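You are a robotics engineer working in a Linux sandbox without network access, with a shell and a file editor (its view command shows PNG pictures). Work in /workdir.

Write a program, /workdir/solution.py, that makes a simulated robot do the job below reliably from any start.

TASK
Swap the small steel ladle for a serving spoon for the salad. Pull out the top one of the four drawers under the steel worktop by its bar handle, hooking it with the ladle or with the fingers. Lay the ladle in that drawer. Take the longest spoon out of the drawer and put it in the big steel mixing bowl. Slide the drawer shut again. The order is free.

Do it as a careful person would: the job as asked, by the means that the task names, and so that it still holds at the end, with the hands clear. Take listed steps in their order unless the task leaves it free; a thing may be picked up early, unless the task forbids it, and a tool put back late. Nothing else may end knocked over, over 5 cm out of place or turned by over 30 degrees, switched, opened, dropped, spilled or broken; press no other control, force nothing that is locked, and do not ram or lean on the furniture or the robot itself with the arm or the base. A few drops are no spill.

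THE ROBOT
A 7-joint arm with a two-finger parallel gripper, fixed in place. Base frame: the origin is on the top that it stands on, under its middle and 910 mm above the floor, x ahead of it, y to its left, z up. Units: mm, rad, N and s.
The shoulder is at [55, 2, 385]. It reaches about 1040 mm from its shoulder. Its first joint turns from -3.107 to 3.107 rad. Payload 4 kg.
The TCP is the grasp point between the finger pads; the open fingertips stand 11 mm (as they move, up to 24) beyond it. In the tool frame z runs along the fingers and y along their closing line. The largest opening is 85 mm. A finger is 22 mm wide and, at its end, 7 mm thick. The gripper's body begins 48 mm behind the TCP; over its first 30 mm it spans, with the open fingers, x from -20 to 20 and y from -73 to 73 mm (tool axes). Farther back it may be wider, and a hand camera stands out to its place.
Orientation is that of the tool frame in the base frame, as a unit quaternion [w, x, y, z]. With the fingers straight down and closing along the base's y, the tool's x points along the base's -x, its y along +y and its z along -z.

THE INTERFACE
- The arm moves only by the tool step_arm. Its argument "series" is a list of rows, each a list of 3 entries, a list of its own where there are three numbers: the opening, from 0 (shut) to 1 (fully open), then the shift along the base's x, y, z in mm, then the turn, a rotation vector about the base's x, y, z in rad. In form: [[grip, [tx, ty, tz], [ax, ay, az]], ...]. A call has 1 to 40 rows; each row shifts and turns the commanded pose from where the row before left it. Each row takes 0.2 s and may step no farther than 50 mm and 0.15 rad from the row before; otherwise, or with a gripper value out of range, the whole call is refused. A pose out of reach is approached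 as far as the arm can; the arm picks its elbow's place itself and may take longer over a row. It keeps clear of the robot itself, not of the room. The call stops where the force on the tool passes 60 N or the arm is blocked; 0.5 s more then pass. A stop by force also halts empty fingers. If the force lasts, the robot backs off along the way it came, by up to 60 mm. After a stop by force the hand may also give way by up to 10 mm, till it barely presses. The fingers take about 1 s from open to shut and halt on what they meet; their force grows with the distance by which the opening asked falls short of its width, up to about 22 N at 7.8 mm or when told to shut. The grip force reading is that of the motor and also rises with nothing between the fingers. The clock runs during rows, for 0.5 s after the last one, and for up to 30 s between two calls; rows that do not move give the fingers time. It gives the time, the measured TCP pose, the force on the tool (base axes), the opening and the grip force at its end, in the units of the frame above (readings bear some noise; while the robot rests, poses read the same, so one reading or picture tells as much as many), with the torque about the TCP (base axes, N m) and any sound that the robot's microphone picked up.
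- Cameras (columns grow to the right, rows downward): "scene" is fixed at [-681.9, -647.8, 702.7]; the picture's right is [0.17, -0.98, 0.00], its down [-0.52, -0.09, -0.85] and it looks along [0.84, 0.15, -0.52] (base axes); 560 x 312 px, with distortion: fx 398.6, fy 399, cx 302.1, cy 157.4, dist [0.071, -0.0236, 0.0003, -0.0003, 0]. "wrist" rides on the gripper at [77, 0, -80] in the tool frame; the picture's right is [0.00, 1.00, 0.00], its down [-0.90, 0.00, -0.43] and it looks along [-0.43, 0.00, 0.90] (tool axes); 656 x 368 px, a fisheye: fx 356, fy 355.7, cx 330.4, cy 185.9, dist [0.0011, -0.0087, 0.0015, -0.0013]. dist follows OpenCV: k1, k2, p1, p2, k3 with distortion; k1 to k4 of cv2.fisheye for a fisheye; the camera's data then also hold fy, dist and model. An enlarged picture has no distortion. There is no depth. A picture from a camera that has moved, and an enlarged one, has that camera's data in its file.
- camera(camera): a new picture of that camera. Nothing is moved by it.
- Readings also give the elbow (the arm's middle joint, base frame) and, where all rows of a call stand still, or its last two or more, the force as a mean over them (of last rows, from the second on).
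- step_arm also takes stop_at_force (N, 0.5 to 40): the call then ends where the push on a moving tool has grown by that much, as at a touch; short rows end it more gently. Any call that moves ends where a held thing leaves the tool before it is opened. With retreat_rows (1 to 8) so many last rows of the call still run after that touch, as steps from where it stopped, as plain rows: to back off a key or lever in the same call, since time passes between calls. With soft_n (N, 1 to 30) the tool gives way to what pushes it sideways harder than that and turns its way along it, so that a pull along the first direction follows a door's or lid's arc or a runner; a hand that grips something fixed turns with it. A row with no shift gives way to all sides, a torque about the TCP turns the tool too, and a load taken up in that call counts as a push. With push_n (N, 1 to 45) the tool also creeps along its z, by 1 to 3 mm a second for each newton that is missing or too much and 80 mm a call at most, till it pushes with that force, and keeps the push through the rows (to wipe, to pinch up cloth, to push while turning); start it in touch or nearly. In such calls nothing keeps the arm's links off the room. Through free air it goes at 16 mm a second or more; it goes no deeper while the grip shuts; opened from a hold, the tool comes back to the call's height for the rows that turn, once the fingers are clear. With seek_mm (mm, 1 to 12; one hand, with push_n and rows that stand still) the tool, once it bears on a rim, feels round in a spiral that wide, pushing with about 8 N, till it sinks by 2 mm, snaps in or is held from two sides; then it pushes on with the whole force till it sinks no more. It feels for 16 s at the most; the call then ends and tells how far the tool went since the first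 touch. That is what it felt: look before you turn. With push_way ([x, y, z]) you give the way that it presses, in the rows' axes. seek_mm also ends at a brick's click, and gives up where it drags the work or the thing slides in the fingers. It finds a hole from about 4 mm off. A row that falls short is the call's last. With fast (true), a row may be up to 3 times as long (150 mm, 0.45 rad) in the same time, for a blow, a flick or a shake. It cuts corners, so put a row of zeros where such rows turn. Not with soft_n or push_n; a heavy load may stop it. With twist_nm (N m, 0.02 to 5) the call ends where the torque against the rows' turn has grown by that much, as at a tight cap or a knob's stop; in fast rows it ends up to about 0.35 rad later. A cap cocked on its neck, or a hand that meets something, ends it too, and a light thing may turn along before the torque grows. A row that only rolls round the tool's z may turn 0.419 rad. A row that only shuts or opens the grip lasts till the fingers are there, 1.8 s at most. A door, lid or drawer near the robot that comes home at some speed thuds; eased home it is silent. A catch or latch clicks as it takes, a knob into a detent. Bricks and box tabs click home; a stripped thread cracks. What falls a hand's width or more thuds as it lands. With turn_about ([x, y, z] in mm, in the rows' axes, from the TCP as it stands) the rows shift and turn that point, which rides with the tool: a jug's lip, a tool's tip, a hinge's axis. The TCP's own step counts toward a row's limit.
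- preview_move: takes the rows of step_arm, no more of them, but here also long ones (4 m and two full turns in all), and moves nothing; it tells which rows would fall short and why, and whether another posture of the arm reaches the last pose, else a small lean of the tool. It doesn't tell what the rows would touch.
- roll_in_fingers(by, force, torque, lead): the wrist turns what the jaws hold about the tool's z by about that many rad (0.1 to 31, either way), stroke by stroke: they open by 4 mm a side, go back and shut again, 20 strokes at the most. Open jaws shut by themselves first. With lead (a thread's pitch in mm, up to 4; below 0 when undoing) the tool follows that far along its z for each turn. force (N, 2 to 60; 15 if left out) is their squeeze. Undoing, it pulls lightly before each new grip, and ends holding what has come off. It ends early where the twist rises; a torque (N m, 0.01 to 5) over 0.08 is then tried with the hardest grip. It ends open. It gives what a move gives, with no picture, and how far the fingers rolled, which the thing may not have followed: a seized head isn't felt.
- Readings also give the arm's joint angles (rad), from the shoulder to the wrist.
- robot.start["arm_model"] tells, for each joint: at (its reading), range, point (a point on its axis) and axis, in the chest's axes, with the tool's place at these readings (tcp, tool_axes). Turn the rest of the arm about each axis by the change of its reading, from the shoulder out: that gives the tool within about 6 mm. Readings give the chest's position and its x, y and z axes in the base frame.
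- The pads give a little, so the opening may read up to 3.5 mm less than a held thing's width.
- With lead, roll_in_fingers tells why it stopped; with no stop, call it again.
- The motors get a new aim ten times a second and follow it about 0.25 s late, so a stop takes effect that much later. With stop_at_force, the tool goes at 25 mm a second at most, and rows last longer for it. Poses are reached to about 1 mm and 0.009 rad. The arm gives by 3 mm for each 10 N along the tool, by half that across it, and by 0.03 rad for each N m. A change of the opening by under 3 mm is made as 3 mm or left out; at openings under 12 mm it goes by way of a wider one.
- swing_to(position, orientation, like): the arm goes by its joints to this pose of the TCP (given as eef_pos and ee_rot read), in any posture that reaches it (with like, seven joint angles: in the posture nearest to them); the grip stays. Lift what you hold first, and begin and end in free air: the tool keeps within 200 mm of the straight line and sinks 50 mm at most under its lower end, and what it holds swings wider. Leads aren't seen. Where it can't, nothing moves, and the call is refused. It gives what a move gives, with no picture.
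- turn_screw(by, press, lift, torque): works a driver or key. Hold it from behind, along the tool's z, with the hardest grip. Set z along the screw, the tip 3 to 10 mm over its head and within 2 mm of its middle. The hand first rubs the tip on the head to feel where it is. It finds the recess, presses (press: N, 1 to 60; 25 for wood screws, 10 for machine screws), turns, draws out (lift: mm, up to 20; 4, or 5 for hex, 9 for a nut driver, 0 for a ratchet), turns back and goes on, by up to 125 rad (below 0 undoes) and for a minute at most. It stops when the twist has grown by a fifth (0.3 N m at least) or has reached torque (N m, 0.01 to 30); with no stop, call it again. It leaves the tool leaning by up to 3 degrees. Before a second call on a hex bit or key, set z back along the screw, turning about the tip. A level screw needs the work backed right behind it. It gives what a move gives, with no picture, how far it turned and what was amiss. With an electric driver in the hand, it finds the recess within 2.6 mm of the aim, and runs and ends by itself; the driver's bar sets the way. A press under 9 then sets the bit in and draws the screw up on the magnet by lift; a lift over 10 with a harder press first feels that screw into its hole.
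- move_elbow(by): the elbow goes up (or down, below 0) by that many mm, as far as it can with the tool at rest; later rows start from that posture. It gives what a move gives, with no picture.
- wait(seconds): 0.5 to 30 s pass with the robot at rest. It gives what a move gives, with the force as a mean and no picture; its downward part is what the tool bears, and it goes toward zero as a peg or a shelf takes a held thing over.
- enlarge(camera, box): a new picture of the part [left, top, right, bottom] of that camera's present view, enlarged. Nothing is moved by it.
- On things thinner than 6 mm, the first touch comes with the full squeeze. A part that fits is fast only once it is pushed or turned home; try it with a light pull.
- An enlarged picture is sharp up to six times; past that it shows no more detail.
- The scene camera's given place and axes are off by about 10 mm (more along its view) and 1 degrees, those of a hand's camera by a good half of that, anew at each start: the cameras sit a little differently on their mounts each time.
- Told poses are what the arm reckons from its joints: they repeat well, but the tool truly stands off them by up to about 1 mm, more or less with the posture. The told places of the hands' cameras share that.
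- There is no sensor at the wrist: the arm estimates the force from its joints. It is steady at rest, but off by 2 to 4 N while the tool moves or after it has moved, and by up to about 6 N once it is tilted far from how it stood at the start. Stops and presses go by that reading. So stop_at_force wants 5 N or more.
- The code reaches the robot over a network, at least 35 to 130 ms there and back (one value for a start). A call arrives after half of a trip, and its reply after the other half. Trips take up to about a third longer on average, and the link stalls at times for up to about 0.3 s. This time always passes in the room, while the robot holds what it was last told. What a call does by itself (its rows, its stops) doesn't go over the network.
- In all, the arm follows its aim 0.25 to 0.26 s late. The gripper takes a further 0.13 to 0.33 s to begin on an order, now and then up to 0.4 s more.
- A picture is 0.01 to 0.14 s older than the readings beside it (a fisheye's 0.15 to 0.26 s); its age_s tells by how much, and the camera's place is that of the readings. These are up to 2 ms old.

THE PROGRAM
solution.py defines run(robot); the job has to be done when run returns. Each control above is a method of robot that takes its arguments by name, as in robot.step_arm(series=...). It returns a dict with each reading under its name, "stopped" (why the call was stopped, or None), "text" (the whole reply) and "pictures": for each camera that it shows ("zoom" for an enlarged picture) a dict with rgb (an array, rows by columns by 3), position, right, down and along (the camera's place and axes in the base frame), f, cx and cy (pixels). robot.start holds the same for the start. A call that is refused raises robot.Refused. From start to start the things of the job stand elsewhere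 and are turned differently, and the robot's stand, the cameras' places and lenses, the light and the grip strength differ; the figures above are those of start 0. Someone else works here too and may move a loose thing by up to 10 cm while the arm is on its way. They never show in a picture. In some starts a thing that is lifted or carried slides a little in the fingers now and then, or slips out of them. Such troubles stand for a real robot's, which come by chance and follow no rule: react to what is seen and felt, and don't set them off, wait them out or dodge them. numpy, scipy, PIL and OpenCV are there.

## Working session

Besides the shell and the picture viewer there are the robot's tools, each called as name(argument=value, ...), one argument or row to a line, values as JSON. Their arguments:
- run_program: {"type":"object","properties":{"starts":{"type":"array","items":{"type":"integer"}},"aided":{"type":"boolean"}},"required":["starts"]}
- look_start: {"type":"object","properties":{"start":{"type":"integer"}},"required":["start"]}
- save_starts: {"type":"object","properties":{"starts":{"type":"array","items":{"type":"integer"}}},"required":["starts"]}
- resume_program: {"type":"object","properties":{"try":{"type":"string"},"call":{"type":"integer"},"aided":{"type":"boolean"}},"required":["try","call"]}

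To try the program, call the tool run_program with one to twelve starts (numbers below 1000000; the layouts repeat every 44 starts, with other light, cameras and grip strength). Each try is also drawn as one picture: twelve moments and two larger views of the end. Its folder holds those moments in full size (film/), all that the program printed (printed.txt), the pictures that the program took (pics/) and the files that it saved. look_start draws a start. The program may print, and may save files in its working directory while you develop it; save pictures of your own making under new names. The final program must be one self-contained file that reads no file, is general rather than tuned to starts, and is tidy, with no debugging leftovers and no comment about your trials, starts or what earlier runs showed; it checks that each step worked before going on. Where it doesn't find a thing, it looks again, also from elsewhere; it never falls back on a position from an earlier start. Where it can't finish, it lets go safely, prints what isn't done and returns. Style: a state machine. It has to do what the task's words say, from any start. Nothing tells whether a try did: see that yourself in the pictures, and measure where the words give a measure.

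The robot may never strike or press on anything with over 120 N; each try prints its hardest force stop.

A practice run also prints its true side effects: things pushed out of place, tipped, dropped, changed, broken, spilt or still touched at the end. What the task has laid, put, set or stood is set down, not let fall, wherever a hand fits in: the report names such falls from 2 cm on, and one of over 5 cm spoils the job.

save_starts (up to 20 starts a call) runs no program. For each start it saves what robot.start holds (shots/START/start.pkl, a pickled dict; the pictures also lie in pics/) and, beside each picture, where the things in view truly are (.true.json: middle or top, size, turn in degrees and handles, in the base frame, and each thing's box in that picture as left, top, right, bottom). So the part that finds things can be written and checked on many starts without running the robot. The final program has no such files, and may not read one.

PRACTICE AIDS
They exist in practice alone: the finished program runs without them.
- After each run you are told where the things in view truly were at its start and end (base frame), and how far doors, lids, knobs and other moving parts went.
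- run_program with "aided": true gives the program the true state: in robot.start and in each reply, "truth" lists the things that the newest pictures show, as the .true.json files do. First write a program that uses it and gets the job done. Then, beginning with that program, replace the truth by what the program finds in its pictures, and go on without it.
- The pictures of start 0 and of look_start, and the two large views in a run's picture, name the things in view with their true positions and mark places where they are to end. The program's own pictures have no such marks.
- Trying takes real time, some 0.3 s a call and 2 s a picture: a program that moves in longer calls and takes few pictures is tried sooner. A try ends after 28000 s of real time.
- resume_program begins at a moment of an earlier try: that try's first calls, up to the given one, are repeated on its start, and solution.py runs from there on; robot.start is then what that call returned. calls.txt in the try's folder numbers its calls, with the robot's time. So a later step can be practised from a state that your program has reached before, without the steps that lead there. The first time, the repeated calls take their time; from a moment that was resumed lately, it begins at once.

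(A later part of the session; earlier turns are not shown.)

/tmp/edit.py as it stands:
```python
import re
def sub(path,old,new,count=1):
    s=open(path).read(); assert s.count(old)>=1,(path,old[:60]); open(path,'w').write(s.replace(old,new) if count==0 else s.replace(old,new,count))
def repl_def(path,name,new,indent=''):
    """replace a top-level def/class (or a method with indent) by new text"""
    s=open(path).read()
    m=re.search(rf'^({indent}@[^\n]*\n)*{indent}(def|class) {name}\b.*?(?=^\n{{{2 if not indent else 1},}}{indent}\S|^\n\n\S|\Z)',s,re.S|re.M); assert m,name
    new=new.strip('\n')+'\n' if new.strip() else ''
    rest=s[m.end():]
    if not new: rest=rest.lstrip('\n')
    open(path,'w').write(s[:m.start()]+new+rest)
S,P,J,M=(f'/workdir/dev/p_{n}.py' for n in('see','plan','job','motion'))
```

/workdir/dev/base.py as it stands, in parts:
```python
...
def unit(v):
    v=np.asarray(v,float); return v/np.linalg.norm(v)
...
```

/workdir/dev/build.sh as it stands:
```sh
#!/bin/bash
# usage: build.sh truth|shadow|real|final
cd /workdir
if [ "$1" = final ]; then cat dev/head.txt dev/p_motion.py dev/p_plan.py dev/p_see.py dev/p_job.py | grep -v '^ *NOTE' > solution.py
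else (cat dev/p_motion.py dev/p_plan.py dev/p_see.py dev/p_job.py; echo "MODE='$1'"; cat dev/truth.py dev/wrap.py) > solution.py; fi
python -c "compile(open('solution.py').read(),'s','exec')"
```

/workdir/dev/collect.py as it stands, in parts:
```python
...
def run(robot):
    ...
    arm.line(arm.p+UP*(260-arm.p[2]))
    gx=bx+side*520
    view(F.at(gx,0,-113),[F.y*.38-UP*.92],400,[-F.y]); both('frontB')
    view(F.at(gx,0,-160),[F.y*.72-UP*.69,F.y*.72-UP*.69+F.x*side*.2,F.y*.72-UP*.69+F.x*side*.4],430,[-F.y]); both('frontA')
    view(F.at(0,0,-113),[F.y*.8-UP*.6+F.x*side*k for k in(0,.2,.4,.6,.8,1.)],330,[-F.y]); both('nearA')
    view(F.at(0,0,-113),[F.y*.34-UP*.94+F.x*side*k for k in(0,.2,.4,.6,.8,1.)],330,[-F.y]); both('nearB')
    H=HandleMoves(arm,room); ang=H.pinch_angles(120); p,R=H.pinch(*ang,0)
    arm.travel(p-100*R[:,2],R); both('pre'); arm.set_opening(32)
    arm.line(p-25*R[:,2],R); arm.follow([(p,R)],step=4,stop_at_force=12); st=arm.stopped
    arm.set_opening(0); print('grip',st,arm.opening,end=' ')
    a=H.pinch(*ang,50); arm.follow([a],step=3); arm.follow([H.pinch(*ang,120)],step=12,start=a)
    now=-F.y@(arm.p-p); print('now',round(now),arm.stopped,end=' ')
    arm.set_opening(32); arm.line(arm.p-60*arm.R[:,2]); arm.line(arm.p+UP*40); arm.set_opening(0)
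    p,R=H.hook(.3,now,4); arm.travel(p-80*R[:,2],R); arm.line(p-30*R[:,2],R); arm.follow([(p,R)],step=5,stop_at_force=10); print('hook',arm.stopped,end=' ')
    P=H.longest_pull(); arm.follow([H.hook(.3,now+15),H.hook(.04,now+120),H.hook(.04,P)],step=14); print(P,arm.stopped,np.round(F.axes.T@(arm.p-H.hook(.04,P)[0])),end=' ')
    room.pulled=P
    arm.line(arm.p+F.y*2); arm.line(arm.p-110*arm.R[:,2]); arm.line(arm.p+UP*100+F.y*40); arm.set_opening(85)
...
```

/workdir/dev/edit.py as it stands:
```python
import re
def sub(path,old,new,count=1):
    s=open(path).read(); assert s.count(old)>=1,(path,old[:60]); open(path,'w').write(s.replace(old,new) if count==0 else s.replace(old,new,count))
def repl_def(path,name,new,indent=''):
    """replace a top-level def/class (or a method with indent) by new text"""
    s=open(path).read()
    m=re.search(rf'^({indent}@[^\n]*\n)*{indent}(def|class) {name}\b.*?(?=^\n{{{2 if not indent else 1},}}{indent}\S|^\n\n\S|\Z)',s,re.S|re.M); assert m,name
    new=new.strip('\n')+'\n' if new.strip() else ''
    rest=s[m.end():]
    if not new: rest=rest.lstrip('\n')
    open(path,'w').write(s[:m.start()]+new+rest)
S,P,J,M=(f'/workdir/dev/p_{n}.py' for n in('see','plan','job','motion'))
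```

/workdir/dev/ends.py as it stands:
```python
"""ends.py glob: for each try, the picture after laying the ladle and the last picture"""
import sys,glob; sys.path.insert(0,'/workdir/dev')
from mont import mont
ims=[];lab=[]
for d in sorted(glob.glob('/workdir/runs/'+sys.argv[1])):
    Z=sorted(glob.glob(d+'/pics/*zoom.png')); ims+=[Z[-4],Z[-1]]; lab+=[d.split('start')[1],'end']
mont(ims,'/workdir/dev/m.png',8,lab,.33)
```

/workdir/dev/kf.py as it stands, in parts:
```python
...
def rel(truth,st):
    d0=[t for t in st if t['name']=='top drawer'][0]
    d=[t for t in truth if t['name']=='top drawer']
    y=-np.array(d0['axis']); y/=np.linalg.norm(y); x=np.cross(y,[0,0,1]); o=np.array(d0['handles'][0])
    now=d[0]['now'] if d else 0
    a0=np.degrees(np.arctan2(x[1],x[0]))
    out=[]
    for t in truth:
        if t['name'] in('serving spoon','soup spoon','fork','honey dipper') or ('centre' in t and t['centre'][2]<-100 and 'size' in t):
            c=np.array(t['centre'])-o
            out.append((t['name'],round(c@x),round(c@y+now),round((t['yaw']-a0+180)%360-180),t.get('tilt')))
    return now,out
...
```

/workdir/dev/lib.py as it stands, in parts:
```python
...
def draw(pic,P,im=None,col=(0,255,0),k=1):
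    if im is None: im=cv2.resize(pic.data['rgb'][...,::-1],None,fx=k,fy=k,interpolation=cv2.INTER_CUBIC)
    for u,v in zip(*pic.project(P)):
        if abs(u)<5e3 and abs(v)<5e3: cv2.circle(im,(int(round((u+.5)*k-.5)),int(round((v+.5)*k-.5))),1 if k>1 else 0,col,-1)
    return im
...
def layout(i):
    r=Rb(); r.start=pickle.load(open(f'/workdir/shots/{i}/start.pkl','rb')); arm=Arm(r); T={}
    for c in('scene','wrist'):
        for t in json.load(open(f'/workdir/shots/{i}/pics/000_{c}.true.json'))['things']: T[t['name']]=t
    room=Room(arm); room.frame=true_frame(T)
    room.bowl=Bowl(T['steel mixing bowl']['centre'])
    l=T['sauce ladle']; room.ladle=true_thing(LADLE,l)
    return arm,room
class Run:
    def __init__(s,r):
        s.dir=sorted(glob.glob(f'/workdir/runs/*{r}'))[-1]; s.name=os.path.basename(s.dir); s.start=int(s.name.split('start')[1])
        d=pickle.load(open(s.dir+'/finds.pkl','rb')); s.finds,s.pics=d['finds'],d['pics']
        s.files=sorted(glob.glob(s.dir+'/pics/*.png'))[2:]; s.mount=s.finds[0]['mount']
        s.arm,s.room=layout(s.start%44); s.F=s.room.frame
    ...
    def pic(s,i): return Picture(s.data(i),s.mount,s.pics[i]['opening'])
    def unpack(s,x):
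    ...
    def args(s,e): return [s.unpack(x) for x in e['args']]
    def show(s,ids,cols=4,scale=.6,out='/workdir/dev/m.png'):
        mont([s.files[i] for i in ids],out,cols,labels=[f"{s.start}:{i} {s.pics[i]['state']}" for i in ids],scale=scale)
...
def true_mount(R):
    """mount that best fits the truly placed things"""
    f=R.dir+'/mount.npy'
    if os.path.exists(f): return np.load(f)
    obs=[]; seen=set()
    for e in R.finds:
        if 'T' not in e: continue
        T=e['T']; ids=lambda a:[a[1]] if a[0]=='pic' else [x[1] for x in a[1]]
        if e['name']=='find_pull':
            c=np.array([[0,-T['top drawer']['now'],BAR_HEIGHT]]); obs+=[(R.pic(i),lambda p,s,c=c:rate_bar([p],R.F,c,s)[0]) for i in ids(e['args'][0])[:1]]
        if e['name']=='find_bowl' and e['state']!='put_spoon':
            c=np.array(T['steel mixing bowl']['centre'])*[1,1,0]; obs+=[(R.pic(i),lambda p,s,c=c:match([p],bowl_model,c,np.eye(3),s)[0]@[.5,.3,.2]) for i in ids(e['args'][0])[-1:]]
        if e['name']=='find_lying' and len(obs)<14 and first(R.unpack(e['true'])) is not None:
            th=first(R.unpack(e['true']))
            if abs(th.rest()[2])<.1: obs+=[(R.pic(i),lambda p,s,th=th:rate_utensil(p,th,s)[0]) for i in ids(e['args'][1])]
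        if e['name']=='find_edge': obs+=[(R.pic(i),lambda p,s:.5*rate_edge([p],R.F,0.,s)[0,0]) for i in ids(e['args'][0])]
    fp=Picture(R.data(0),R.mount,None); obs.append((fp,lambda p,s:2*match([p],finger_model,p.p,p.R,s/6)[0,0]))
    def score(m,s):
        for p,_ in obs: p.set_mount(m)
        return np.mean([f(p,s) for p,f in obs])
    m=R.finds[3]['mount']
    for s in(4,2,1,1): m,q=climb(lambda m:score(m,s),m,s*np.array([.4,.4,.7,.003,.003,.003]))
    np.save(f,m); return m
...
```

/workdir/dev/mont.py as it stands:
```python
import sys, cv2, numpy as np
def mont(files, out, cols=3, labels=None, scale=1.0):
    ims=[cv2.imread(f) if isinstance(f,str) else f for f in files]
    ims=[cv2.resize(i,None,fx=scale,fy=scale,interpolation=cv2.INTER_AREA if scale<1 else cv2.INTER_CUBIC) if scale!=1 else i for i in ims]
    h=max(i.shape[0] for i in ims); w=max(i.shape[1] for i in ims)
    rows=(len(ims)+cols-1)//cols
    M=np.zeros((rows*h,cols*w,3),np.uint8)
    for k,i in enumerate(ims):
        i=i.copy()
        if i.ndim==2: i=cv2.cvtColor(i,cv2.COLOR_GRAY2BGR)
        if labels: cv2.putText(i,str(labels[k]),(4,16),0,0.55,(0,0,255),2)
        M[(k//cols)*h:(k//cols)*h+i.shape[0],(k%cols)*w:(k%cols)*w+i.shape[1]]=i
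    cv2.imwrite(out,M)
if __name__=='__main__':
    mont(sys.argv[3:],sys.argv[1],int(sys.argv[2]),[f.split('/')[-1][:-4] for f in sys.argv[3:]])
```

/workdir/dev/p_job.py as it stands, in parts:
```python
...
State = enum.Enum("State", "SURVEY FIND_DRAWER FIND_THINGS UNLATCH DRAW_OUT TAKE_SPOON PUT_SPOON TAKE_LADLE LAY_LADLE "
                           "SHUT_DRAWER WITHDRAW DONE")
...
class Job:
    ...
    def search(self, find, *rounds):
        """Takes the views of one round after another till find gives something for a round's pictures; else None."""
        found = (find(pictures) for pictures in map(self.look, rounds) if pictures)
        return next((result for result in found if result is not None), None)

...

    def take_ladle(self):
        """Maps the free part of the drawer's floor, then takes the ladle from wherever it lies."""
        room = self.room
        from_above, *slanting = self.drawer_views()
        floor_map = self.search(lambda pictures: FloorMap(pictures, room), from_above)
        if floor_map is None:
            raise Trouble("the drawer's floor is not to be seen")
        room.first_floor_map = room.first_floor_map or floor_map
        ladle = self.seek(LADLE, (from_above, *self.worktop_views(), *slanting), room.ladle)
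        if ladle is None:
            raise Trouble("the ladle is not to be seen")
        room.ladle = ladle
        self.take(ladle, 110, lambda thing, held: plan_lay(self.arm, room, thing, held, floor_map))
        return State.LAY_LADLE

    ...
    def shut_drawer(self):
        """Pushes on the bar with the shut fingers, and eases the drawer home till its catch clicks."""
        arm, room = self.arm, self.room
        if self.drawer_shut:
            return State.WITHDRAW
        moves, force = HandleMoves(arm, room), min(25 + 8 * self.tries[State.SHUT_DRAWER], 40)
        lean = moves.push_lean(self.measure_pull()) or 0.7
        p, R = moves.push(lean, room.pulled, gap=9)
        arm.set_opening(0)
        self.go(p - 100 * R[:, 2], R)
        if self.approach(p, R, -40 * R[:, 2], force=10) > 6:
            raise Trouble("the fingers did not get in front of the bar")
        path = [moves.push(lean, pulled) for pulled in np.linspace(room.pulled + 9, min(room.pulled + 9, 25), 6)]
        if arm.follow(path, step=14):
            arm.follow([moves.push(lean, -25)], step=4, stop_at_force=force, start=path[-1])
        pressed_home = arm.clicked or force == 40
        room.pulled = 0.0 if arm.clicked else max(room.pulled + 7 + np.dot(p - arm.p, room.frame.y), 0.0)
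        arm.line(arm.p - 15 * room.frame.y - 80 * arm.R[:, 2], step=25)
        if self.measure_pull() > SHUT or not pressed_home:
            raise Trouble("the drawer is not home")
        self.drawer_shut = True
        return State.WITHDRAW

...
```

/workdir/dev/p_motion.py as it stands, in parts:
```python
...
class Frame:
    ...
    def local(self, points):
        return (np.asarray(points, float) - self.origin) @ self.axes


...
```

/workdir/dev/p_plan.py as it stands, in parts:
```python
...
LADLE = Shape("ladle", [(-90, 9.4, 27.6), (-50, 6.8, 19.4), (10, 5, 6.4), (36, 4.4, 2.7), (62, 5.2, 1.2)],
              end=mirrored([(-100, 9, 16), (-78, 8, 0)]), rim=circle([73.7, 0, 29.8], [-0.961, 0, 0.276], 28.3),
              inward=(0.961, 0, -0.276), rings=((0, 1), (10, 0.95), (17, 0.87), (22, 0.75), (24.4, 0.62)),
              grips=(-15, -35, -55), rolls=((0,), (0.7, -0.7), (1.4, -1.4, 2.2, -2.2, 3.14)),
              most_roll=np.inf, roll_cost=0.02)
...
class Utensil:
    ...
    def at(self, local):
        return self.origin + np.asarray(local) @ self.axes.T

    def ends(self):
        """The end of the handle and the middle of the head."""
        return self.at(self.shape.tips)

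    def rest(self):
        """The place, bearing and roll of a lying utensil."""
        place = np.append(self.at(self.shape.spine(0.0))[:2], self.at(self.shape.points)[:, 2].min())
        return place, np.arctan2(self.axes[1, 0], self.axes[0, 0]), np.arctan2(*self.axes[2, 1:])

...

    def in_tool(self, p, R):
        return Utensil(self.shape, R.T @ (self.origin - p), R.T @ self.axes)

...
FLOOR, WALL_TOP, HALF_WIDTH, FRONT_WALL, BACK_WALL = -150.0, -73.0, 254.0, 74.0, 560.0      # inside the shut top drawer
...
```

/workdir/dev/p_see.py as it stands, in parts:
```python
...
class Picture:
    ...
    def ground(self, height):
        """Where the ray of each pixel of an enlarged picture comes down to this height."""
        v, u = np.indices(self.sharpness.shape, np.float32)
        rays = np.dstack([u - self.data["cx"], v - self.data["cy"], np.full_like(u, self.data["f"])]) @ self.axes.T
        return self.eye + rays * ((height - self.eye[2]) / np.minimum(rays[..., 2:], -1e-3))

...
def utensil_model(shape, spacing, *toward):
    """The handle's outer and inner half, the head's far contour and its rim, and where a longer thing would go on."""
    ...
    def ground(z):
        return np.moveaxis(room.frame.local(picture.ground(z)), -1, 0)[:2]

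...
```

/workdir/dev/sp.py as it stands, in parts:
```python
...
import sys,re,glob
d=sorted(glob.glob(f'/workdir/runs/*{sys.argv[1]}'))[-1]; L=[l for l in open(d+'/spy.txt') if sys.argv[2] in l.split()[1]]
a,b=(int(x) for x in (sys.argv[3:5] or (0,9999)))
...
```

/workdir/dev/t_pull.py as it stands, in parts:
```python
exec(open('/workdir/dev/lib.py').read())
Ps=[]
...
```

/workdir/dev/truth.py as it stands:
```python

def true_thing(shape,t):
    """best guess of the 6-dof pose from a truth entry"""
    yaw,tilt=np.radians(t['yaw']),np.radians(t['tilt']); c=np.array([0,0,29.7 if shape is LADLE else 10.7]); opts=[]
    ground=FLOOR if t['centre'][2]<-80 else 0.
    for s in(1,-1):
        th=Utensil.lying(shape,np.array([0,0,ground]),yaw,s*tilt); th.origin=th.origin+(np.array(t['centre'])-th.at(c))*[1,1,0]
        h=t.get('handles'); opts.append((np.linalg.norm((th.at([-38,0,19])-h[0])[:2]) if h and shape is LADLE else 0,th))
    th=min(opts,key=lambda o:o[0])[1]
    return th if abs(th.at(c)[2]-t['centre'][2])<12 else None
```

```bash
cd /workdir && cat > /tmp/q4.py <<'E'
exec(open('/workdir/dev/lib.py').read())
R=Run('071_start1060'); F=sorted(glob.glob(R.dir+'/pics/*.png')); R.files=F[len(F)-len(R.pics):]
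ims=[]
for n,e in enumerate(R.finds):
    if e['name']=='find_lying' and e['args'][3][1]==FLOOR:
        th,q=R.unpack(e['got']); ids=[x[1] for x in e['args'][1][1]]; t=e['T'].get('sauce ladle'); d=e['T'].get('honey dipper')
        print(n,ids,round(q,2),R.F.local(th.at([[0,0,29.7],[-38,0,19]])).round().tolist(),np.round(th.rest()[2],2),'| true',t and (R.F.local([t['centre'],t['handles'][0]]).round().tolist(),t['tilt']),d and (R.F.local(d['centre']).round().tolist(),d['yaw']))
        if n in(4,7,10,14):
            R.mount=e['mount']; p=R.pic(ids[0]); o=utensil_model(LADLE,4,*np.round(unit(p.eye-th.origin)@th.axes,1)); ims.append(cv2.resize(draw(p,th.at(o.points),k=1.01),(380,380)))
cv2.imwrite('/workdir/dev/m.png',np.hstack(ims))
import re
for l in open(R.dir+'/spy.txt'):
    if 'stop_at_force' in l and 'take_ladle' in l:
        p=eval(re.search(r't[\d.]+ (\[[^]]*\])',l)[1]); print(R.F.local(p).round(),l[:l.index('->')][-75:],l[l.index('F['):][:190].strip())
E
OMP_NUM_THREADS=1 timeout 500 python /tmp/q4.py
```

```text
3 [8, 9] 0.66 [[202.0, -45.0, -86.0], [239.0, -57.0, -77.0]] 0.26 | true ([[202.0, -45.0, -87.0], [240.0, -57.0, -78.0]], 29) ([-81.0, 73.0, -139.0], 90.0)
4 [10] 0.54 [[204.0, -47.0, -84.0], [241.0, -59.0, -75.0]] 0.12 | true ([[202.0, -45.0, -87.0], [240.0, -57.0, -78.0]], 29) ([-81.0, 73.0, -139.0], 90.0)
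6 [13] 0.65 [[199.0, -56.0, -89.0], [235.0, -70.0, -83.0]] -0.33 | true ([[198.0, -54.0, -92.0], [235.0, -69.0, -86.0]], 31) ([-81.0, 73.0, -139.0], 90.0)
7 [14] 0.7 [[189.0, -90.0, -93.0], [226.0, -103.0, -89.0]] -0.24 | true ([[189.0, -90.0, -95.0], [226.0, -103.0, -90.0]], 28) ([-81.0, 73.0, -139.0], 90.0)
9 [17] 0.79 [[190.0, -91.0, -91.0], [227.0, -104.0, -85.0]] -0.25 | true ([[192.0, -90.0, -94.0], [228.0, -104.0, -89.0]], 28) ([-81.0, 73.0, -139.0], 90.0)
10 [18] 0.72 [[186.0, -116.0, -92.0], [224.0, -127.0, -88.0]] -0.31 | true ([[187.0, -114.0, -95.0], [226.0, -125.0, -90.0]], 28) ([-81.0, 73.0, -139.0], 90.0)
12 [21] 0.69 [[187.0, -114.0, -91.0], [224.0, -125.0, -85.0]] -0.24 | true ([[187.0, -114.0, -95.0], [226.0, -125.0, -90.0]], 28) ([-81.0, 73.0, -139.0], 90.0)
14 [24] 0.66 [[187.0, -115.0, -91.0], [224.0, -126.0, -86.0]] -0.27 | true ([[187.0, -114.0, -95.0], [226.0, -125.0, -90.0]], 28) ([-81.0, 73.0, -139.0], 90.0)
[116. -37. -82.] tep_arm {'stop_at_force': 6, 'n': 13, 'd': [26.0, -13.0, -41.0], 'g': 0.0}  F[0.5, -0.7, -1.1] o0.0 q[-1.16, 1.57, 0.05, 0.74, -0.98, 0.51, -0.6] ["stopped in row 6: the force on the tool changed by as much as was asked; the commanded pose now lies on the row's line
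[196. -33. -98.] tep_arm {'stop_at_force': 6, 'n': 13, 'd': [29.0, -23.0, -35.0], 'g': 0.0}  F[-0.2, 0.3, 1.6] o0.0 q[-1.07, 1.78, 0.25, 0.44, -1.43, 0.43, -0.79] ['mean force: [-0.31, 0.84, 1.76]']
[177. -74. -96.] tep_arm {'stop_at_force': 12, 'n': 14, 'd': [-43.0, -14.0, 0.0], 'g': 0.0}  F[3.2, -0.7, 4.3] o0.0 q[-1.15, 1.76, 0.22, 0.47, -1.44, 0.48, -0.7] ['mean force: [2.32, 0.24, 5.34]']
[181. -61. -96.] tep_arm {'stop_at_force': 6, 'n': 12, 'd': [25.0, -23.0, -36.0], 'g': 0.0}  F[-0.2, 1.6, 0.1] o0.0 q[-1.08, 1.72, 0.23, 0.53, -1.36, 0.37, -0.49] ["stopped in row 10: the force on the tool changed by as much as was asked; the commanded pose now lies on the row's lin
[188. -62. -97.] tep_arm {'stop_at_force': 6, 'n': 13, 'd': [25.0, -25.0, -36.0], 'g': 0.0}  F[0.4, 0.9, -1.4] o0.0 q[-1.06, 1.75, 0.29, 0.46, -1.29, 0.37, -0.65] ["stopped in row 12: the force on the tool changed by as much as was asked; the commanded pose now lies on the row's lin
[ 170. -103.  -97.] tep_arm {'stop_at_force': 12, 'n': 14, 'd': [-42.0, -16.0, 0.0], 'g': 0.0}  F[-0.2, 1.0, -2.6] o0.0 q[-1.14, 1.74, 0.23, 0.49, -1.31, 0.4, -0.53] ['mean force: [0.65, 1.18, -1.67]']
```

View /workdir/dev/m.png

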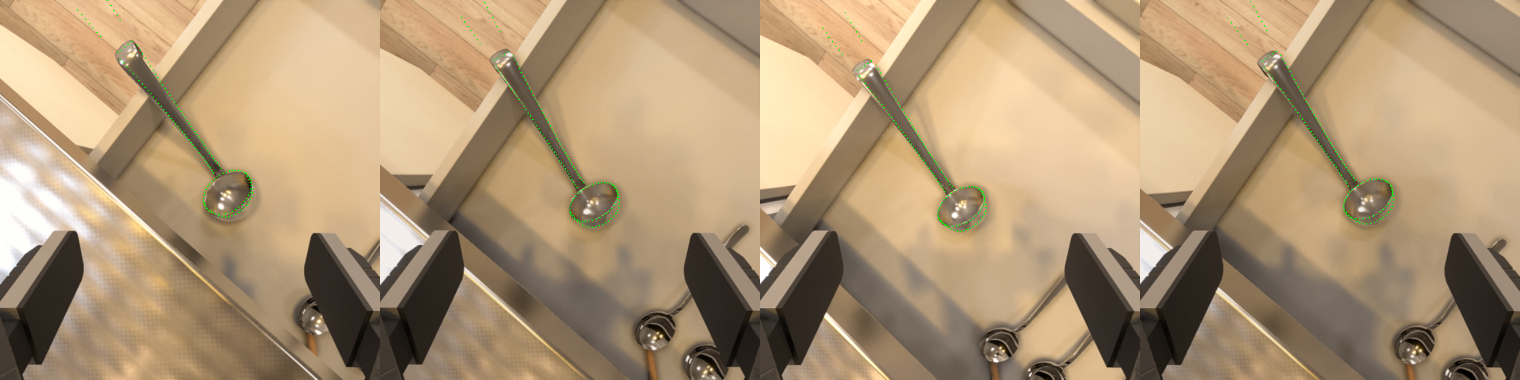

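```bash
cd /workdir && python - <<'E'
exec(open('dev/edit.py').read())
sub(J,'''        if self.drawer_shut:
            return State.WITHDRAW
        moves, force''','''        if self.drawer_shut:
            return State.WITHDRAW
        if not self.ladle_laid and room.ladle.sticks_out():
            print("SHUT_DRAWER: the ladle sticks out of the drawer")
            return State.WITHDRAW
        moves, force''')
sub(P,'''    def in_tool(self, p, R):
        return Utensil''','''    def sticks_out(self):
        """Whether its head is in the drawer while its handle stands higher than the walls."""
        return self.ground() == FLOOR and self.ends()[0, 2] > WALL_TOP

    def in_tool(self, p, R):
        return Utensil''')
E
grep -n 'room.ladle' dev/p_job.py; grep -n 'ground()' dev/p_*[a-z].py | grep -v '_v[0-9]\|_old' | cut -c1-150
export OMP_NUM_THREADS=1; (KS='[0]' timeout 540 python dev/sweep.py 0 2 > /tmp/sw0.txt 2>&1 &) ; KS='[0]' timeout 540 python dev/sweep.py 1 2 > /tmp/sw1.txt 2>&1; sleep 20; cat /tmp/sw0.txt /tmp/sw1.txt | grep -v '^([0-9]*, [0-9])  \[\] .*[0-9]* [0-9]*$'; wc -l /tmp/sw0.txt /tmp/sw1.txt
```

```text
380:        room.ladle = ladle if quality > SURE else self.seek(LADLE, self.worktop_views())
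381:        if room.ladle is None:
471:        ladle = self.seek(LADLE, (from_above, *self.worktop_views(), *slanting), room.ladle)
474:        room.ladle = ladle
493:        if not self.ladle_laid and room.ladle.sticks_out():
dev/p_job.py:174:        room, height = self.room, thing.ground()
dev/p_job.py:261:        arm, planners = self.arm, (plan_draw, plan_rake) if thing.ground() == FLOOR else (plan_fetch,)
dev/p_plan.py:97:        return self.ground() == FLOOR and self.ends()[0, 2] > WALL_TOP
dev/p_see.py:450:    if thing is None or thing.shape is not LADLE or thing.ground() != FLOOR or room.first_floor_map is None:
dev/p_see.py:496:    if thing.ground() != FLOOR:
  22 /tmp/sw0.txt
  22 /tmp/sw1.txt
  44 total
```

```bash
cd /workdir && for n in motion plan see job; do cp dev/p_$n.py dev/p_${n}_v13.py; done; dev/build.sh final && awk 'length>120' solution.py; grep -n 'NOTE\|truth\|open(' solution.py; wc -l solution.py; cp solution.py dev/final_072.py
```

```text
1826 solution.py
```

run_program(
  starts=[1094,1095,1096,1097,1098,1099,1100,1101,1102,1103,1104,1105],
)

```text
start 1094: the program ran to its end; ended at 391 s after 204 calls; force stops 0; side effects: none; picture: runs/072_start1094/film.png
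truly, at the start (base frame, mm): top drawer middle [479.0, -370.0, -131.0], slid to 0.0 (shut 0.0, open 475.0); sauce ladle middle [575.0, -636.0, 30.0], turned 157.0 degrees; steel mixing bowl middle [268.0, -231.0, 63.0], turned -42.0 degrees; toaster oven door middle [381.0, 25.0, 143.0], turned to -0.0 degrees (shut 0.0, open 88.0); toaster oven temperature dial middle [526.0, -141.0, 192.0], turned to 0.0 degrees (shut 0.0, open 270.0)
truly, at the end (base frame, mm): top drawer middle [479.0, -370.0, -131.0], slid to 0.0 (shut 0.0, open 475.0); serving spoon middle [302.0, -173.0, 87.0], turned -121.0 degrees; steel mixing bowl middle [268.0, -231.0, 63.0], turned -42.0 degrees; toaster oven temperature dial middle [526.0, -141.0, 192.0], turned to 0.0 degrees (shut 0.0, open 270.0); toaster oven door middle [381.0, 25.0, 143.0], turned to -0.0 degrees (shut 0.0, open 88.0); toaster oven timer dial middle [526.0, -141.0, 94.0], turned to 0.0 degrees (shut 0.0, open 270.0)
truly, parts that move: top drawer slides from 0 (shut) to 475 (open) mm: 0 at the start, 0 to 380.4 on the way, 0 at the end; toaster oven door turns from 0 (shut) to 88 (open) degrees: -0 at the start, -0 to -0 on the way, -0 at the end; toaster oven temperature dial turns from 0 (shut) to 270 (open) degrees: 0 at the start, 0 to 0 on the way, 0 at the end; toaster oven timer dial turns from 0 (shut) to 270 (open) degrees: 0 at the start, 0 to 0 on the way, 0 at the end; second drawer slides from 0 (shut) to 475 (open) mm: 0 at the start, 0 to 0 on the way, 0 at the end; third drawer slides from 0 (shut) to 475 (open) mm: 0 at the start, 0 to 0 on the way, 0 at the end; induction hob heat dial turns from 210 (shut) to 0 (open) degrees: 210 at the start, 210 to 210 on the way, 210 at the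 end
TAKE_SPOON: the spoon has left the fingers
Done.

start 1095: the program ran to its end; ended at 342 s after 175 calls; force stops 0; side effects: none; picture: runs/072_start1095/film.png
truly, at the start (base frame, mm): top drawer middle [550.0, -127.0, -131.0], slid to 0.0 (shut 0.0, open 475.0); sauce ladle middle [295.0, -45.0, 30.0], turned -112.0 degrees; steel mixing bowl middle [680.0, -40.0, 63.0], turned 180.0 degrees
truly, at the end (base frame, mm): serving spoon middle [691.0, -101.0, 85.0], turned 101.0 degrees; steel mixing bowl middle [680.0, -40.0, 63.0], turned 180.0 degrees; toaster oven temperature dial middle [678.0, -323.0, 192.0], turned to 0.0 degrees (shut 0.0, open 270.0); toaster oven timer dial middle [678.0, -323.0, 94.0], turned to 0.0 degrees (shut 0.0, open 270.0)
truly, parts that move: top drawer slides from 0 (shut) to 475 (open) mm: 0 at the start, 0 to 465.3 on the way, 0 at the end; toaster oven temperature dial turns from 0 (shut) to 270 (open) degrees: 0 at the start, 0 to 0 on the way, 0 at the end; toaster oven timer dial turns from 0 (shut) to 270 (open) degrees: 0 at the start, 0 to 0 on the way, 0 at the end; toaster oven door turns from 0 (shut) to 88 (open) degrees: -0 at the start, -0 to -0 on the way, -0 at the end; second drawer slides from 0 (shut) to 475 (open) mm: 0 at the start, 0 to 0 on the way, 0 at the end; third drawer slides from 0 (shut) to 475 (open) mm: 0 at the start, 0 to 0 on the way, 0 at the end
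Done.

start 1096: the program ran to its end; ended at 335 s after 172 calls; force stops 0; side effects: none; picture: runs/072_start1096/film.png
truly, at the start (base frame, mm): top drawer middle [650.0, 127.0, -131.0], slid to 0.0 (shut 0.0, open 475.0); sauce ladle middle [853.0, 20.0, 30.0], turned -97.0 degrees; steel mixing bowl middle [520.0, 40.0, 63.0], turned 0.0 degrees; toaster oven temperature dial middle [522.0, 323.0, 192.0], turned to 0.0 degrees (shut 0.0, open 270.0); toaster oven timer dial middle [522.0, 323.0, 94.0], turned to 0.0 degrees (shut 0.0, open 270.0); toaster oven door middle [301.0, 337.0, 143.0], turned to -0.0 degrees (shut 0.0, open 88.0); tongs middle [600.0, 301.0, 15.0], turned 91.0 degrees
truly, at the end (base frame, mm): top drawer middle [650.0, 127.0, -131.0], slid to 0.0 (shut 0.0, open 475.0); serving spoon middle [488.0, 95.0, 85.0], turned -58.0 degrees; steel mixing bowl middle [520.0, 40.0, 63.0], turned 0.0 degrees; toaster oven temperature dial middle [522.0, 323.0, 192.0], turned to 0.0 degrees (shut 0.0, open 270.0); toaster oven timer dial middle [522.0, 323.0, 94.0], turned to 0.0 degrees (shut 0.0, open 270.0); toaster oven door middle [301.0, 337.0, 143.0], turned to -0.0 degrees (shut 0.0, open 88.0)
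truly, parts that move: top drawer slides from 0 (shut) to 475 (open) mm: 0 at the start, 0 to 453.9 on the way, 0 at the end; toaster oven temperature dial turns from 0 (shut) to 270 (open) degrees: 0 at the start, 0 to 0 on the way, 0 at the end; toaster oven timer dial turns from 0 (shut) to 270 (open) degrees: 0 at the start, 0 to 0 on the way, 0 at the end; toaster oven door turns from 0 (shut) to 88 (open) degrees: -0 at the start, -0 to -0 on the way, -0 at the end; second drawer slides from 0 (shut) to 475 (open) mm: 0 at the start, 0 to 0 on the way, 0 at the end; third drawer slides from 0 (shut) to 475 (open) mm: 0 at the start, 0 to 0 on the way, 0 at the end
Done.

start 1097: the program ran to its end; ended at 403 s after 209 calls; force stops 0; side effects: none; picture: runs/072_start1097/film.png
truly, at the start (base frame, mm): top drawer middle [370.0, 549.0, -131.0], slid to 0.0 (shut 0.0, open 475.0); sauce ladle middle [615.0, 614.0, 30.0], turned -63.0 degrees; steel mixing bowl middle [330.0, 330.0, 63.0], turned -138.0 degrees
truly, at the end (base frame, mm): top drawer middle [370.0, 549.0, -131.0], slid to 0.0 (shut 0.0, open 475.0); serving spoon middle [275.0, 359.0, 85.0], turned -28.0 degrees; steel mixing bowl middle [330.0, 330.0, 63.0], turned -138.0 degrees; toaster oven temperature dial middle [141.0, 597.0, 192.0], turned to 0.0 degrees (shut 0.0, open 270.0); toaster oven door middle [-25.0, 451.0, 143.0], turned to -0.0 degrees (shut 0.0, open 88.0)
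truly, parts that move: top drawer slides from 0 (shut) to 475 (open) mm: 0 at the start, 0 to 465.2 on the way, 0 at the end; toaster oven temperature dial turns from 0 (shut) to 270 (open) degrees: 0 at the start, 0 to 0 on the way, 0 at the end; toaster oven door turns from 0 (shut) to 88 (open) degrees: -0 at the start, -0 to -0 on the way, -0 at the end; toaster oven timer dial turns from 0 (shut) to 270 (open) degrees: 0 at the start, 0 to 0 on the way, 0 at the end; second drawer slides from 0 (shut) to 475 (open) mm: 0 at the start, 0 to 0 on the way, 0 at the end; third drawer slides from 0 (shut) to 475 (open) mm: 0 at the start, 0 to 0 on the way, 0 at the end
TAKE_LADLE: the ladle does not lie between the fingers as planned
TAKE_LADLE: the ladle does not lie between the fingers as planned
Done.

start 1098: the program ran to its end; ended at 409 s after 207 calls; force stops 0; side effects: none; picture: runs/072_start1098/film.png
truly, at the start (base frame, mm): top drawer middle [550.0, -127.0, -131.0], slid to 0.0 (shut 0.0, open 475.0); sauce ladle middle [415.0, -97.0, 30.0], turned 11.0 degrees; steel mixing bowl middle [818.0, -151.0, 63.0], turned -14.0 degrees; toaster oven temperature dial middle [678.0, -323.0, 192.0], turned to 0.0 degrees (shut 0.0, open 270.0)
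truly, at the end (base frame, mm): top drawer middle [550.0, -127.0, -131.0], slid to 0.0 (shut 0.0, open 475.0); serving spoon middle [870.0, -121.0, 84.0], turned -149.0 degrees; steel mixing bowl middle [818.0, -151.0, 63.0], turned -14.0 degrees; toaster oven temperature dial middle [678.0, -323.0, 192.0], turned to 0.0 degrees (shut 0.0, open 270.0); toaster oven door middle [899.0, -337.0, 143.0], turned to -0.0 degrees (shut 0.0, open 88.0); toaster oven timer dial middle [678.0, -323.0, 94.0], turned to 0.0 degrees (shut 0.0, open 270.0)
truly, parts that move: top drawer slides from 0 (shut) to 475 (open) mm: 0 at the start, 0 to 466.7 on the way, 0 at the end; toaster oven temperature dial turns from 0 (shut) to 270 (open) degrees: 0 at the start, 0 to 0 on the way, 0 at the end; toaster oven timer dial turns from 0 (shut) to 270 (open) degrees: 0 at the start, 0 to 0 on the way, 0 at the end; toaster oven door turns from 0 (shut) to 88 (open) degrees: -0 at the start, -0 to -0 on the way, -0 at the end; second drawer slides from 0 (shut) to 475 (open) mm: 0 at the start, 0 to 0 on the way, 0 at the end; third drawer slides from 0 (shut) to 475 (open) mm: 0 at the start, 0 to 0 on the way, 0 at the end; induction hob heat dial turns from 210 (shut) to 0 (open) degrees: 210 at the start, 210 to 210 on the way, 210 at the end
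LAY_LADLE: the ladle has left the fingers
Done.

start 1099: the program ran to its end; ended at 317 s after 167 calls; force stops 0; side effects: none; picture: runs/072_start1099/film.png
truly, at the start (base frame, mm): top drawer middle [370.0, 549.0, -131.0], slid to 0.0 (shut 0.0, open 475.0); sauce ladle middle [646.0, 635.0, 30.0], turned -108.0 degrees; steel mixing bowl middle [221.0, 329.0, 63.0], turned -66.0 degrees
truly, at the end (base frame, mm): top drawer middle [370.0, 549.0, -131.0], slid to 0.0 (shut 0.0, open 475.0); serving spoon middle [164.0, 347.0, 84.0], turned -20.0 degrees; steel mixing bowl middle [221.0, 329.0, 63.0], turned -66.0 degrees; toaster oven temperature dial middle [141.0, 597.0, 192.0], turned to 0.0 degrees (shut 0.0, open 270.0); toaster oven door middle [-25.0, 451.0, 143.0], turned to -0.0 degrees (shut 0.0, open 88.0); toaster oven timer dial middle [141.0, 597.0, 94.0], turned to 0.0 degrees (shut 0.0, open 270.0)
truly, parts that move: top drawer slides from 0 (shut) to 475 (open) mm: 0 at the start, 0 to 466.1 on the way, 0 at the end; toaster oven temperature dial turns from 0 (shut) to 270 (open) degrees: 0 at the start, 0 to 0 on the way, 0 at the end; toaster oven door turns from 0 (shut) to 88 (open) degrees: -0 at the start, -0 to -0 on the way, -0 at the end; toaster oven timer dial turns from 0 (shut) to 270 (open) degrees: 0 at the start, 0 to 0 on the way, 0 at the end; second drawer slides from 0 (shut) to 475 (open) mm: 0 at the start, 0 to 0 on the way, 0 at the end; third drawer slides from 0 (shut) to 475 (open) mm: 0 at the start, 0 to 0 on the way, 0 at the end; induction hob heat dial turns from 210 (shut) to 0 (open) degrees: 210 at the start, 210 to 210 on the way, 210 at the end
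Done.

start 1100: the program ran to its end; ended at 352 s after 175 calls; force stops 0; side effects: none; picture: runs/072_start1100/film.png
truly, at the start (base frame, mm): top drawer middle [549.0, -370.0, -131.0], slid to 0.0 (shut 0.0, open 475.0); sauce ladle middle [613.0, -463.0, 30.0], turned 138.0 degrees; steel mixing bowl middle [254.0, -158.0, 63.0], turned 144.0 degrees
truly, at the end (base frame, mm): top drawer middle [549.0, -370.0, -131.0], slid to 0.0 (shut 0.0, open 475.0); serving spoon middle [190.0, -153.0, 86.0], turned -6.0 degrees; steel mixing bowl middle [254.0, -158.0, 63.0], turned 144.0 degrees; toaster oven door middle [451.0, 25.0, 143.0], turned to -0.0 degrees (shut 0.0, open 88.0); toaster oven temperature dial middle [597.0, -140.0, 192.0], turned to 0.0 degrees (shut 0.0, open 270.0)
truly, parts that move: top drawer slides from 0 (shut) to 475 (open) mm: 0 at the start, 0 to 400.4 on the way, 0 at the end; toaster oven temperature dial turns from 0 (shut) to 270 (open) degrees: 0 at the start, 0 to 0 on the way, 0 at the end; toaster oven door turns from 0 (shut) to 88 (open) degrees: -0 at the start, -0 to -0 on the way, -0 at the end; toaster oven timer dial turns from 0 (shut) to 270 (open) degrees: 0 at the start, 0 to 0 on the way, 0 at the end; second drawer slides from 0 (shut) to 475 (open) mm: 0 at the start, 0 to 0 on the way, 0 at the end; third drawer slides from 0 (shut) to 475 (open) mm: 0 at the start, 0 to 0 on the way, 0 at the end; induction hob heat dial turns from 210 (shut) to 0 (open) degrees: 210 at the start, 210 to 210 on the way, 210 at the end
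Done.

start 1101: the program ran to its end; ended at 449 s after 225 calls; force stops 0; side effects: none; picture: runs/072_start1101/film.png
truly, at the start (base frame, mm): top drawer middle [370.0, 549.0, -131.0], slid to 0.0 (shut 0.0, open 475.0); sauce ladle middle [617.0, 583.0, 30.0], turned 173.0 degrees; steel mixing bowl middle [280.0, 279.0, 63.0], turned -136.0 degrees
truly, at the end (base frame, mm): top drawer middle [370.0, 549.0, -131.0], slid to 0.0 (shut 0.0, open 475.0); serving spoon middle [223.0, 300.0, 84.0], turned -11.0 degrees; steel mixing bowl middle [280.0, 279.0, 63.0], turned -136.0 degrees; toaster oven temperature dial middle [141.0, 597.0, 192.0], turned to 0.0 degrees (shut 0.0, open 270.0); toaster oven door middle [-25.0, 451.0, 143.0], turned to -0.0 degrees (shut 0.0, open 88.0)
truly, parts that move: top drawer slides from 0 (shut) to 475 (open) mm: 0 at the start, 0 to 468.2 on the way, 0 at the end; toaster oven temperature dial turns from 0 (shut) to 270 (open) degrees: 0 at the start, 0 to 0 on the way, 0 at the end; toaster oven door turns from 0 (shut) to 88 (open) degrees: -0 at the start, -0 to -0 on the way, -0 at the end; toaster oven timer dial turns from 0 (shut) to 270 (open) degrees: 0 at the start, 0 to 0 on the way, 0 at the end; second drawer slides from 0 (shut) to 475 (open) mm: 0 at the start, 0 to 0 on the way, 0 at the end; third drawer slides from 0 (shut) to 475 (open) mm: 0 at the start, 0 to 0 on the way, 0 at the end
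LAY_LADLE: the ladle has left the fingers
Done.

start 1102: the program ran to its end; ended at 337 s after 174 calls; force stops 0; side effects: none; picture: runs/072_start1102/film.png
truly, at the start (base frame, mm): top drawer middle [600.0, 127.0, -131.0], slid to 0.0 (shut 0.0, open 475.0); sauce ladle middle [733.0, -6.0, 30.0], turned -147.0 degrees; steel mixing bowl middle [349.0, 66.0, 63.0], turned -71.0 degrees; toaster oven temperature dial middle [472.0, 323.0, 192.0], turned to 0.0 degrees (shut 0.0, open 270.0); toaster oven timer dial middle [472.0, 323.0, 94.0], turned to 0.0 degrees (shut 0.0, open 270.0); toaster oven door middle [251.0, 337.0, 143.0], turned to -0.0 degrees (shut 0.0, open 88.0)
truly, at the end (base frame, mm): top drawer middle [600.0, 127.0, -131.0], slid to 0.0 (shut 0.0, open 475.0); serving spoon middle [317.0, 123.0, 86.0], turned -59.0 degrees; steel mixing bowl middle [349.0, 66.0, 63.0], turned -71.0 degrees; toaster oven temperature dial middle [472.0, 323.0, 192.0], turned to 0.0 degrees (shut 0.0, open 270.0); toaster oven door middle [251.0, 337.0, 143.0], turned to -0.0 degrees (shut 0.0, open 88.0); toaster oven timer dial middle [472.0, 323.0, 94.0], turned to 0.0 degrees (shut 0.0, open 270.0)
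truly, parts that move: top drawer slides from 0 (shut) to 475 (open) mm: 0 at the start, 0 to 465.8 on the way, 0 at the end; toaster oven temperature dial turns from 0 (shut) to 270 (open) degrees: 0 at the start, 0 to 0 on the way, 0 at the end; toaster oven timer dial turns from 0 (shut) to 270 (open) degrees: 0 at the start, 0 to 0 on the way, 0 at the end; toaster oven door turns from 0 (shut) to 88 (open) degrees: -0 at the start, -0 to -0 on the way, -0 at the end; second drawer slides from 0 (shut) to 475 (open) mm: 0 at the start, 0 to 0 on the way, 0 at the end; third drawer slides from 0 (shut) to 475 (open) mm: 0 at the start, 0 to 0 on the way, 0 at the end; induction hob heat dial turns from 210 (shut) to 0 (open) degrees: 210 at the start, 210 to 210 on the way, 210 at the end
Done.

start 1103: the program ran to its end; ended at 323 s after 169 calls; force stops 0; side effects: none; picture: runs/072_start1103/film.png
truly, at the start (base frame, mm): top drawer middle [650.0, 77.0, -131.0], slid to 0.0 (shut 0.0, open 475.0); sauce ladle middle [749.0, -15.0, 30.0], turned -62.0 degrees; steel mixing bowl middle [520.0, -10.0, 63.0], turned 0.0 degrees; toaster oven door middle [301.0, 287.0, 143.0], turned to -0.0 degrees (shut 0.0, open 88.0)
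truly, at the end (base frame, mm): top drawer middle [650.0, 77.0, -131.0], slid to 0.0 (shut 0.0, open 475.0); serving spoon middle [509.0, 51.0, 85.0], turned -81.0 degrees; steel mixing bowl middle [520.0, -10.0, 63.0], turned 0.0 degrees; toaster oven temperature dial middle [522.0, 273.0, 192.0], turned to 0.0 degrees (shut 0.0, open 270.0); toaster oven timer dial middle [522.0, 273.0, 94.0], turned to 0.0 degrees (shut 0.0, open 270.0); toaster oven door middle [301.0, 287.0, 143.0], turned to -0.0 degrees (shut 0.0, open 88.0)
truly, parts that move: top drawer slides from 0 (shut) to 475 (open) mm: 0 at the start, 0 to 406.9 on the way, 0 at the end; toaster oven door turns from 0 (shut) to 88 (open) degrees: -0 at the start, -0 to -0 on the way, -0 at the end; toaster oven temperature dial turns from 0 (shut) to 270 (open) degrees: 0 at the start, 0 to 0 on the way, 0 at the end; toaster oven timer dial turns from 0 (shut) to 270 (open) degrees: 0 at the start, 0 to 0 on the way, 0 at the end; second drawer slides from 0 (shut) to 475 (open) mm: 0 at the start, 0 to 0 on the way, 0 at the end; third drawer slides from 0 (shut) to 475 (open) mm: 0 at the start, 0 to 0 on the way, 0 at the end
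Done.

start 1104: the program ran to its end; ended at 738 s after 363 calls; force stops 0; side effects: none; picture: runs/072_start1104/film.png
truly, at the start (base frame, mm): top drawer middle [585.0, -405.0, -131.0], slid to 0.0 (shut 0.0, open 475.0); sauce ladle middle [639.0, -664.0, 30.0], turned 148.0 degrees; steel mixing bowl middle [431.0, -375.0, 63.0], turned -45.0 degrees
truly, at the end (base frame, mm): top drawer middle [585.0, -405.0, -131.0], slid to 0.0 (shut 0.0, open 475.0); steel mixing bowl middle [431.0, -375.0, 63.0], turned -45.0 degrees; toaster oven temperature dial middle [632.0, -176.0, 192.0], turned to 0.0 degrees (shut 0.0, open 270.0)
truly, parts that move: top drawer slides from 0 (shut) to 475 (open) mm: 0 at the start, 0 to 357.7 on the way, 0 at the end; toaster oven temperature dial turns from 0 (shut) to 270 (open) degrees: 0 at the start, 0 to 0 on the way, 0 at the end; toaster oven door turns from 0 (shut) to 88 (open) degrees: -0 at the start, -0 to -0 on the way, -0 at the end; toaster oven timer dial turns from 0 (shut) to 270 (open) degrees: 0 at the start, 0 to 0 on the way, 0 at the end; second drawer slides from 0 (shut) to 475 (open) mm: 0 at the start, 0 to 0 on the way, 0 at the end; third drawer slides from 0 (shut) to 475 (open) mm: 0 at the start, 0 to 0 on the way, 0 at the end; induction hob heat dial turns from 210 (shut) to 0 (open) degrees: 210 at the start, 210 to 210 on the way, 210 at the end
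TAKE_SPOON: the spoon has left the fingers
TAKE_SPOON: the longest spoon is not to be seen
TAKE_SPOON: the longest spoon is not to be seen
TAKE_SPOON: the longest spoon is not to be seen
TAKE_SPOON: the longest spoon is not to be seen
Not done: the longest spoon is not in the bowl.

start 1105: the program ran to its end; ended at 369 s after 192 calls; force stops 0; side effects: none; picture: runs/072_start1105/film.png
truly, at the start (base frame, mm): top drawer middle [700.0, 127.0, -131.0], slid to 0.0 (shut 0.0, open 475.0); sauce ladle middle [788.0, -6.0, 30.0], turned 108.0 degrees; steel mixing bowl middle [425.0, 31.0, 63.0], turned -157.0 degrees
truly, at the end (base frame, mm): serving spoon middle [474.0, 74.0, 86.0], turned -141.0 degrees; steel mixing bowl middle [425.0, 31.0, 63.0], turned -157.0 degrees; toaster oven door middle [351.0, 337.0, 143.0], turned to -0.0 degrees (shut 0.0, open 88.0); toaster oven temperature dial middle [572.0, 323.0, 192.0], turned to 0.0 degrees (shut 0.0, open 270.0)
truly, parts that move: top drawer slides from 0 (shut) to 475 (open) mm: 0 at the start, 0 to 414.6 on the way, 0 at the end; toaster oven temperature dial turns from 0 (shut) to 270 (open) degrees: 0 at the start, 0 to 0 on the way, 0 at the end; toaster oven door turns from 0 (shut) to 88 (open) degrees: -0 at the start, -0 to -0 on the way, -0 at the end; toaster oven timer dial turns from 0 (shut) to 270 (open) degrees: 0 at the start, 0 to 0 on the way, 0 at the end; second drawer slides from 0 (shut) to 475 (open) mm: 0 at the start, 0 to 0 on the way, 0 at the end; third drawer slides from 0 (shut) to 475 (open) mm: 0 at the start, 0 to 0 on the way, 0 at the end
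Done.
```

```bash
cd /workdir && OMP_NUM_THREADS=1 timeout 500 python dev/ends.py "$(ls -t runs | head -1 | cut -c1-3)_*"
```

```text
(no output)
```

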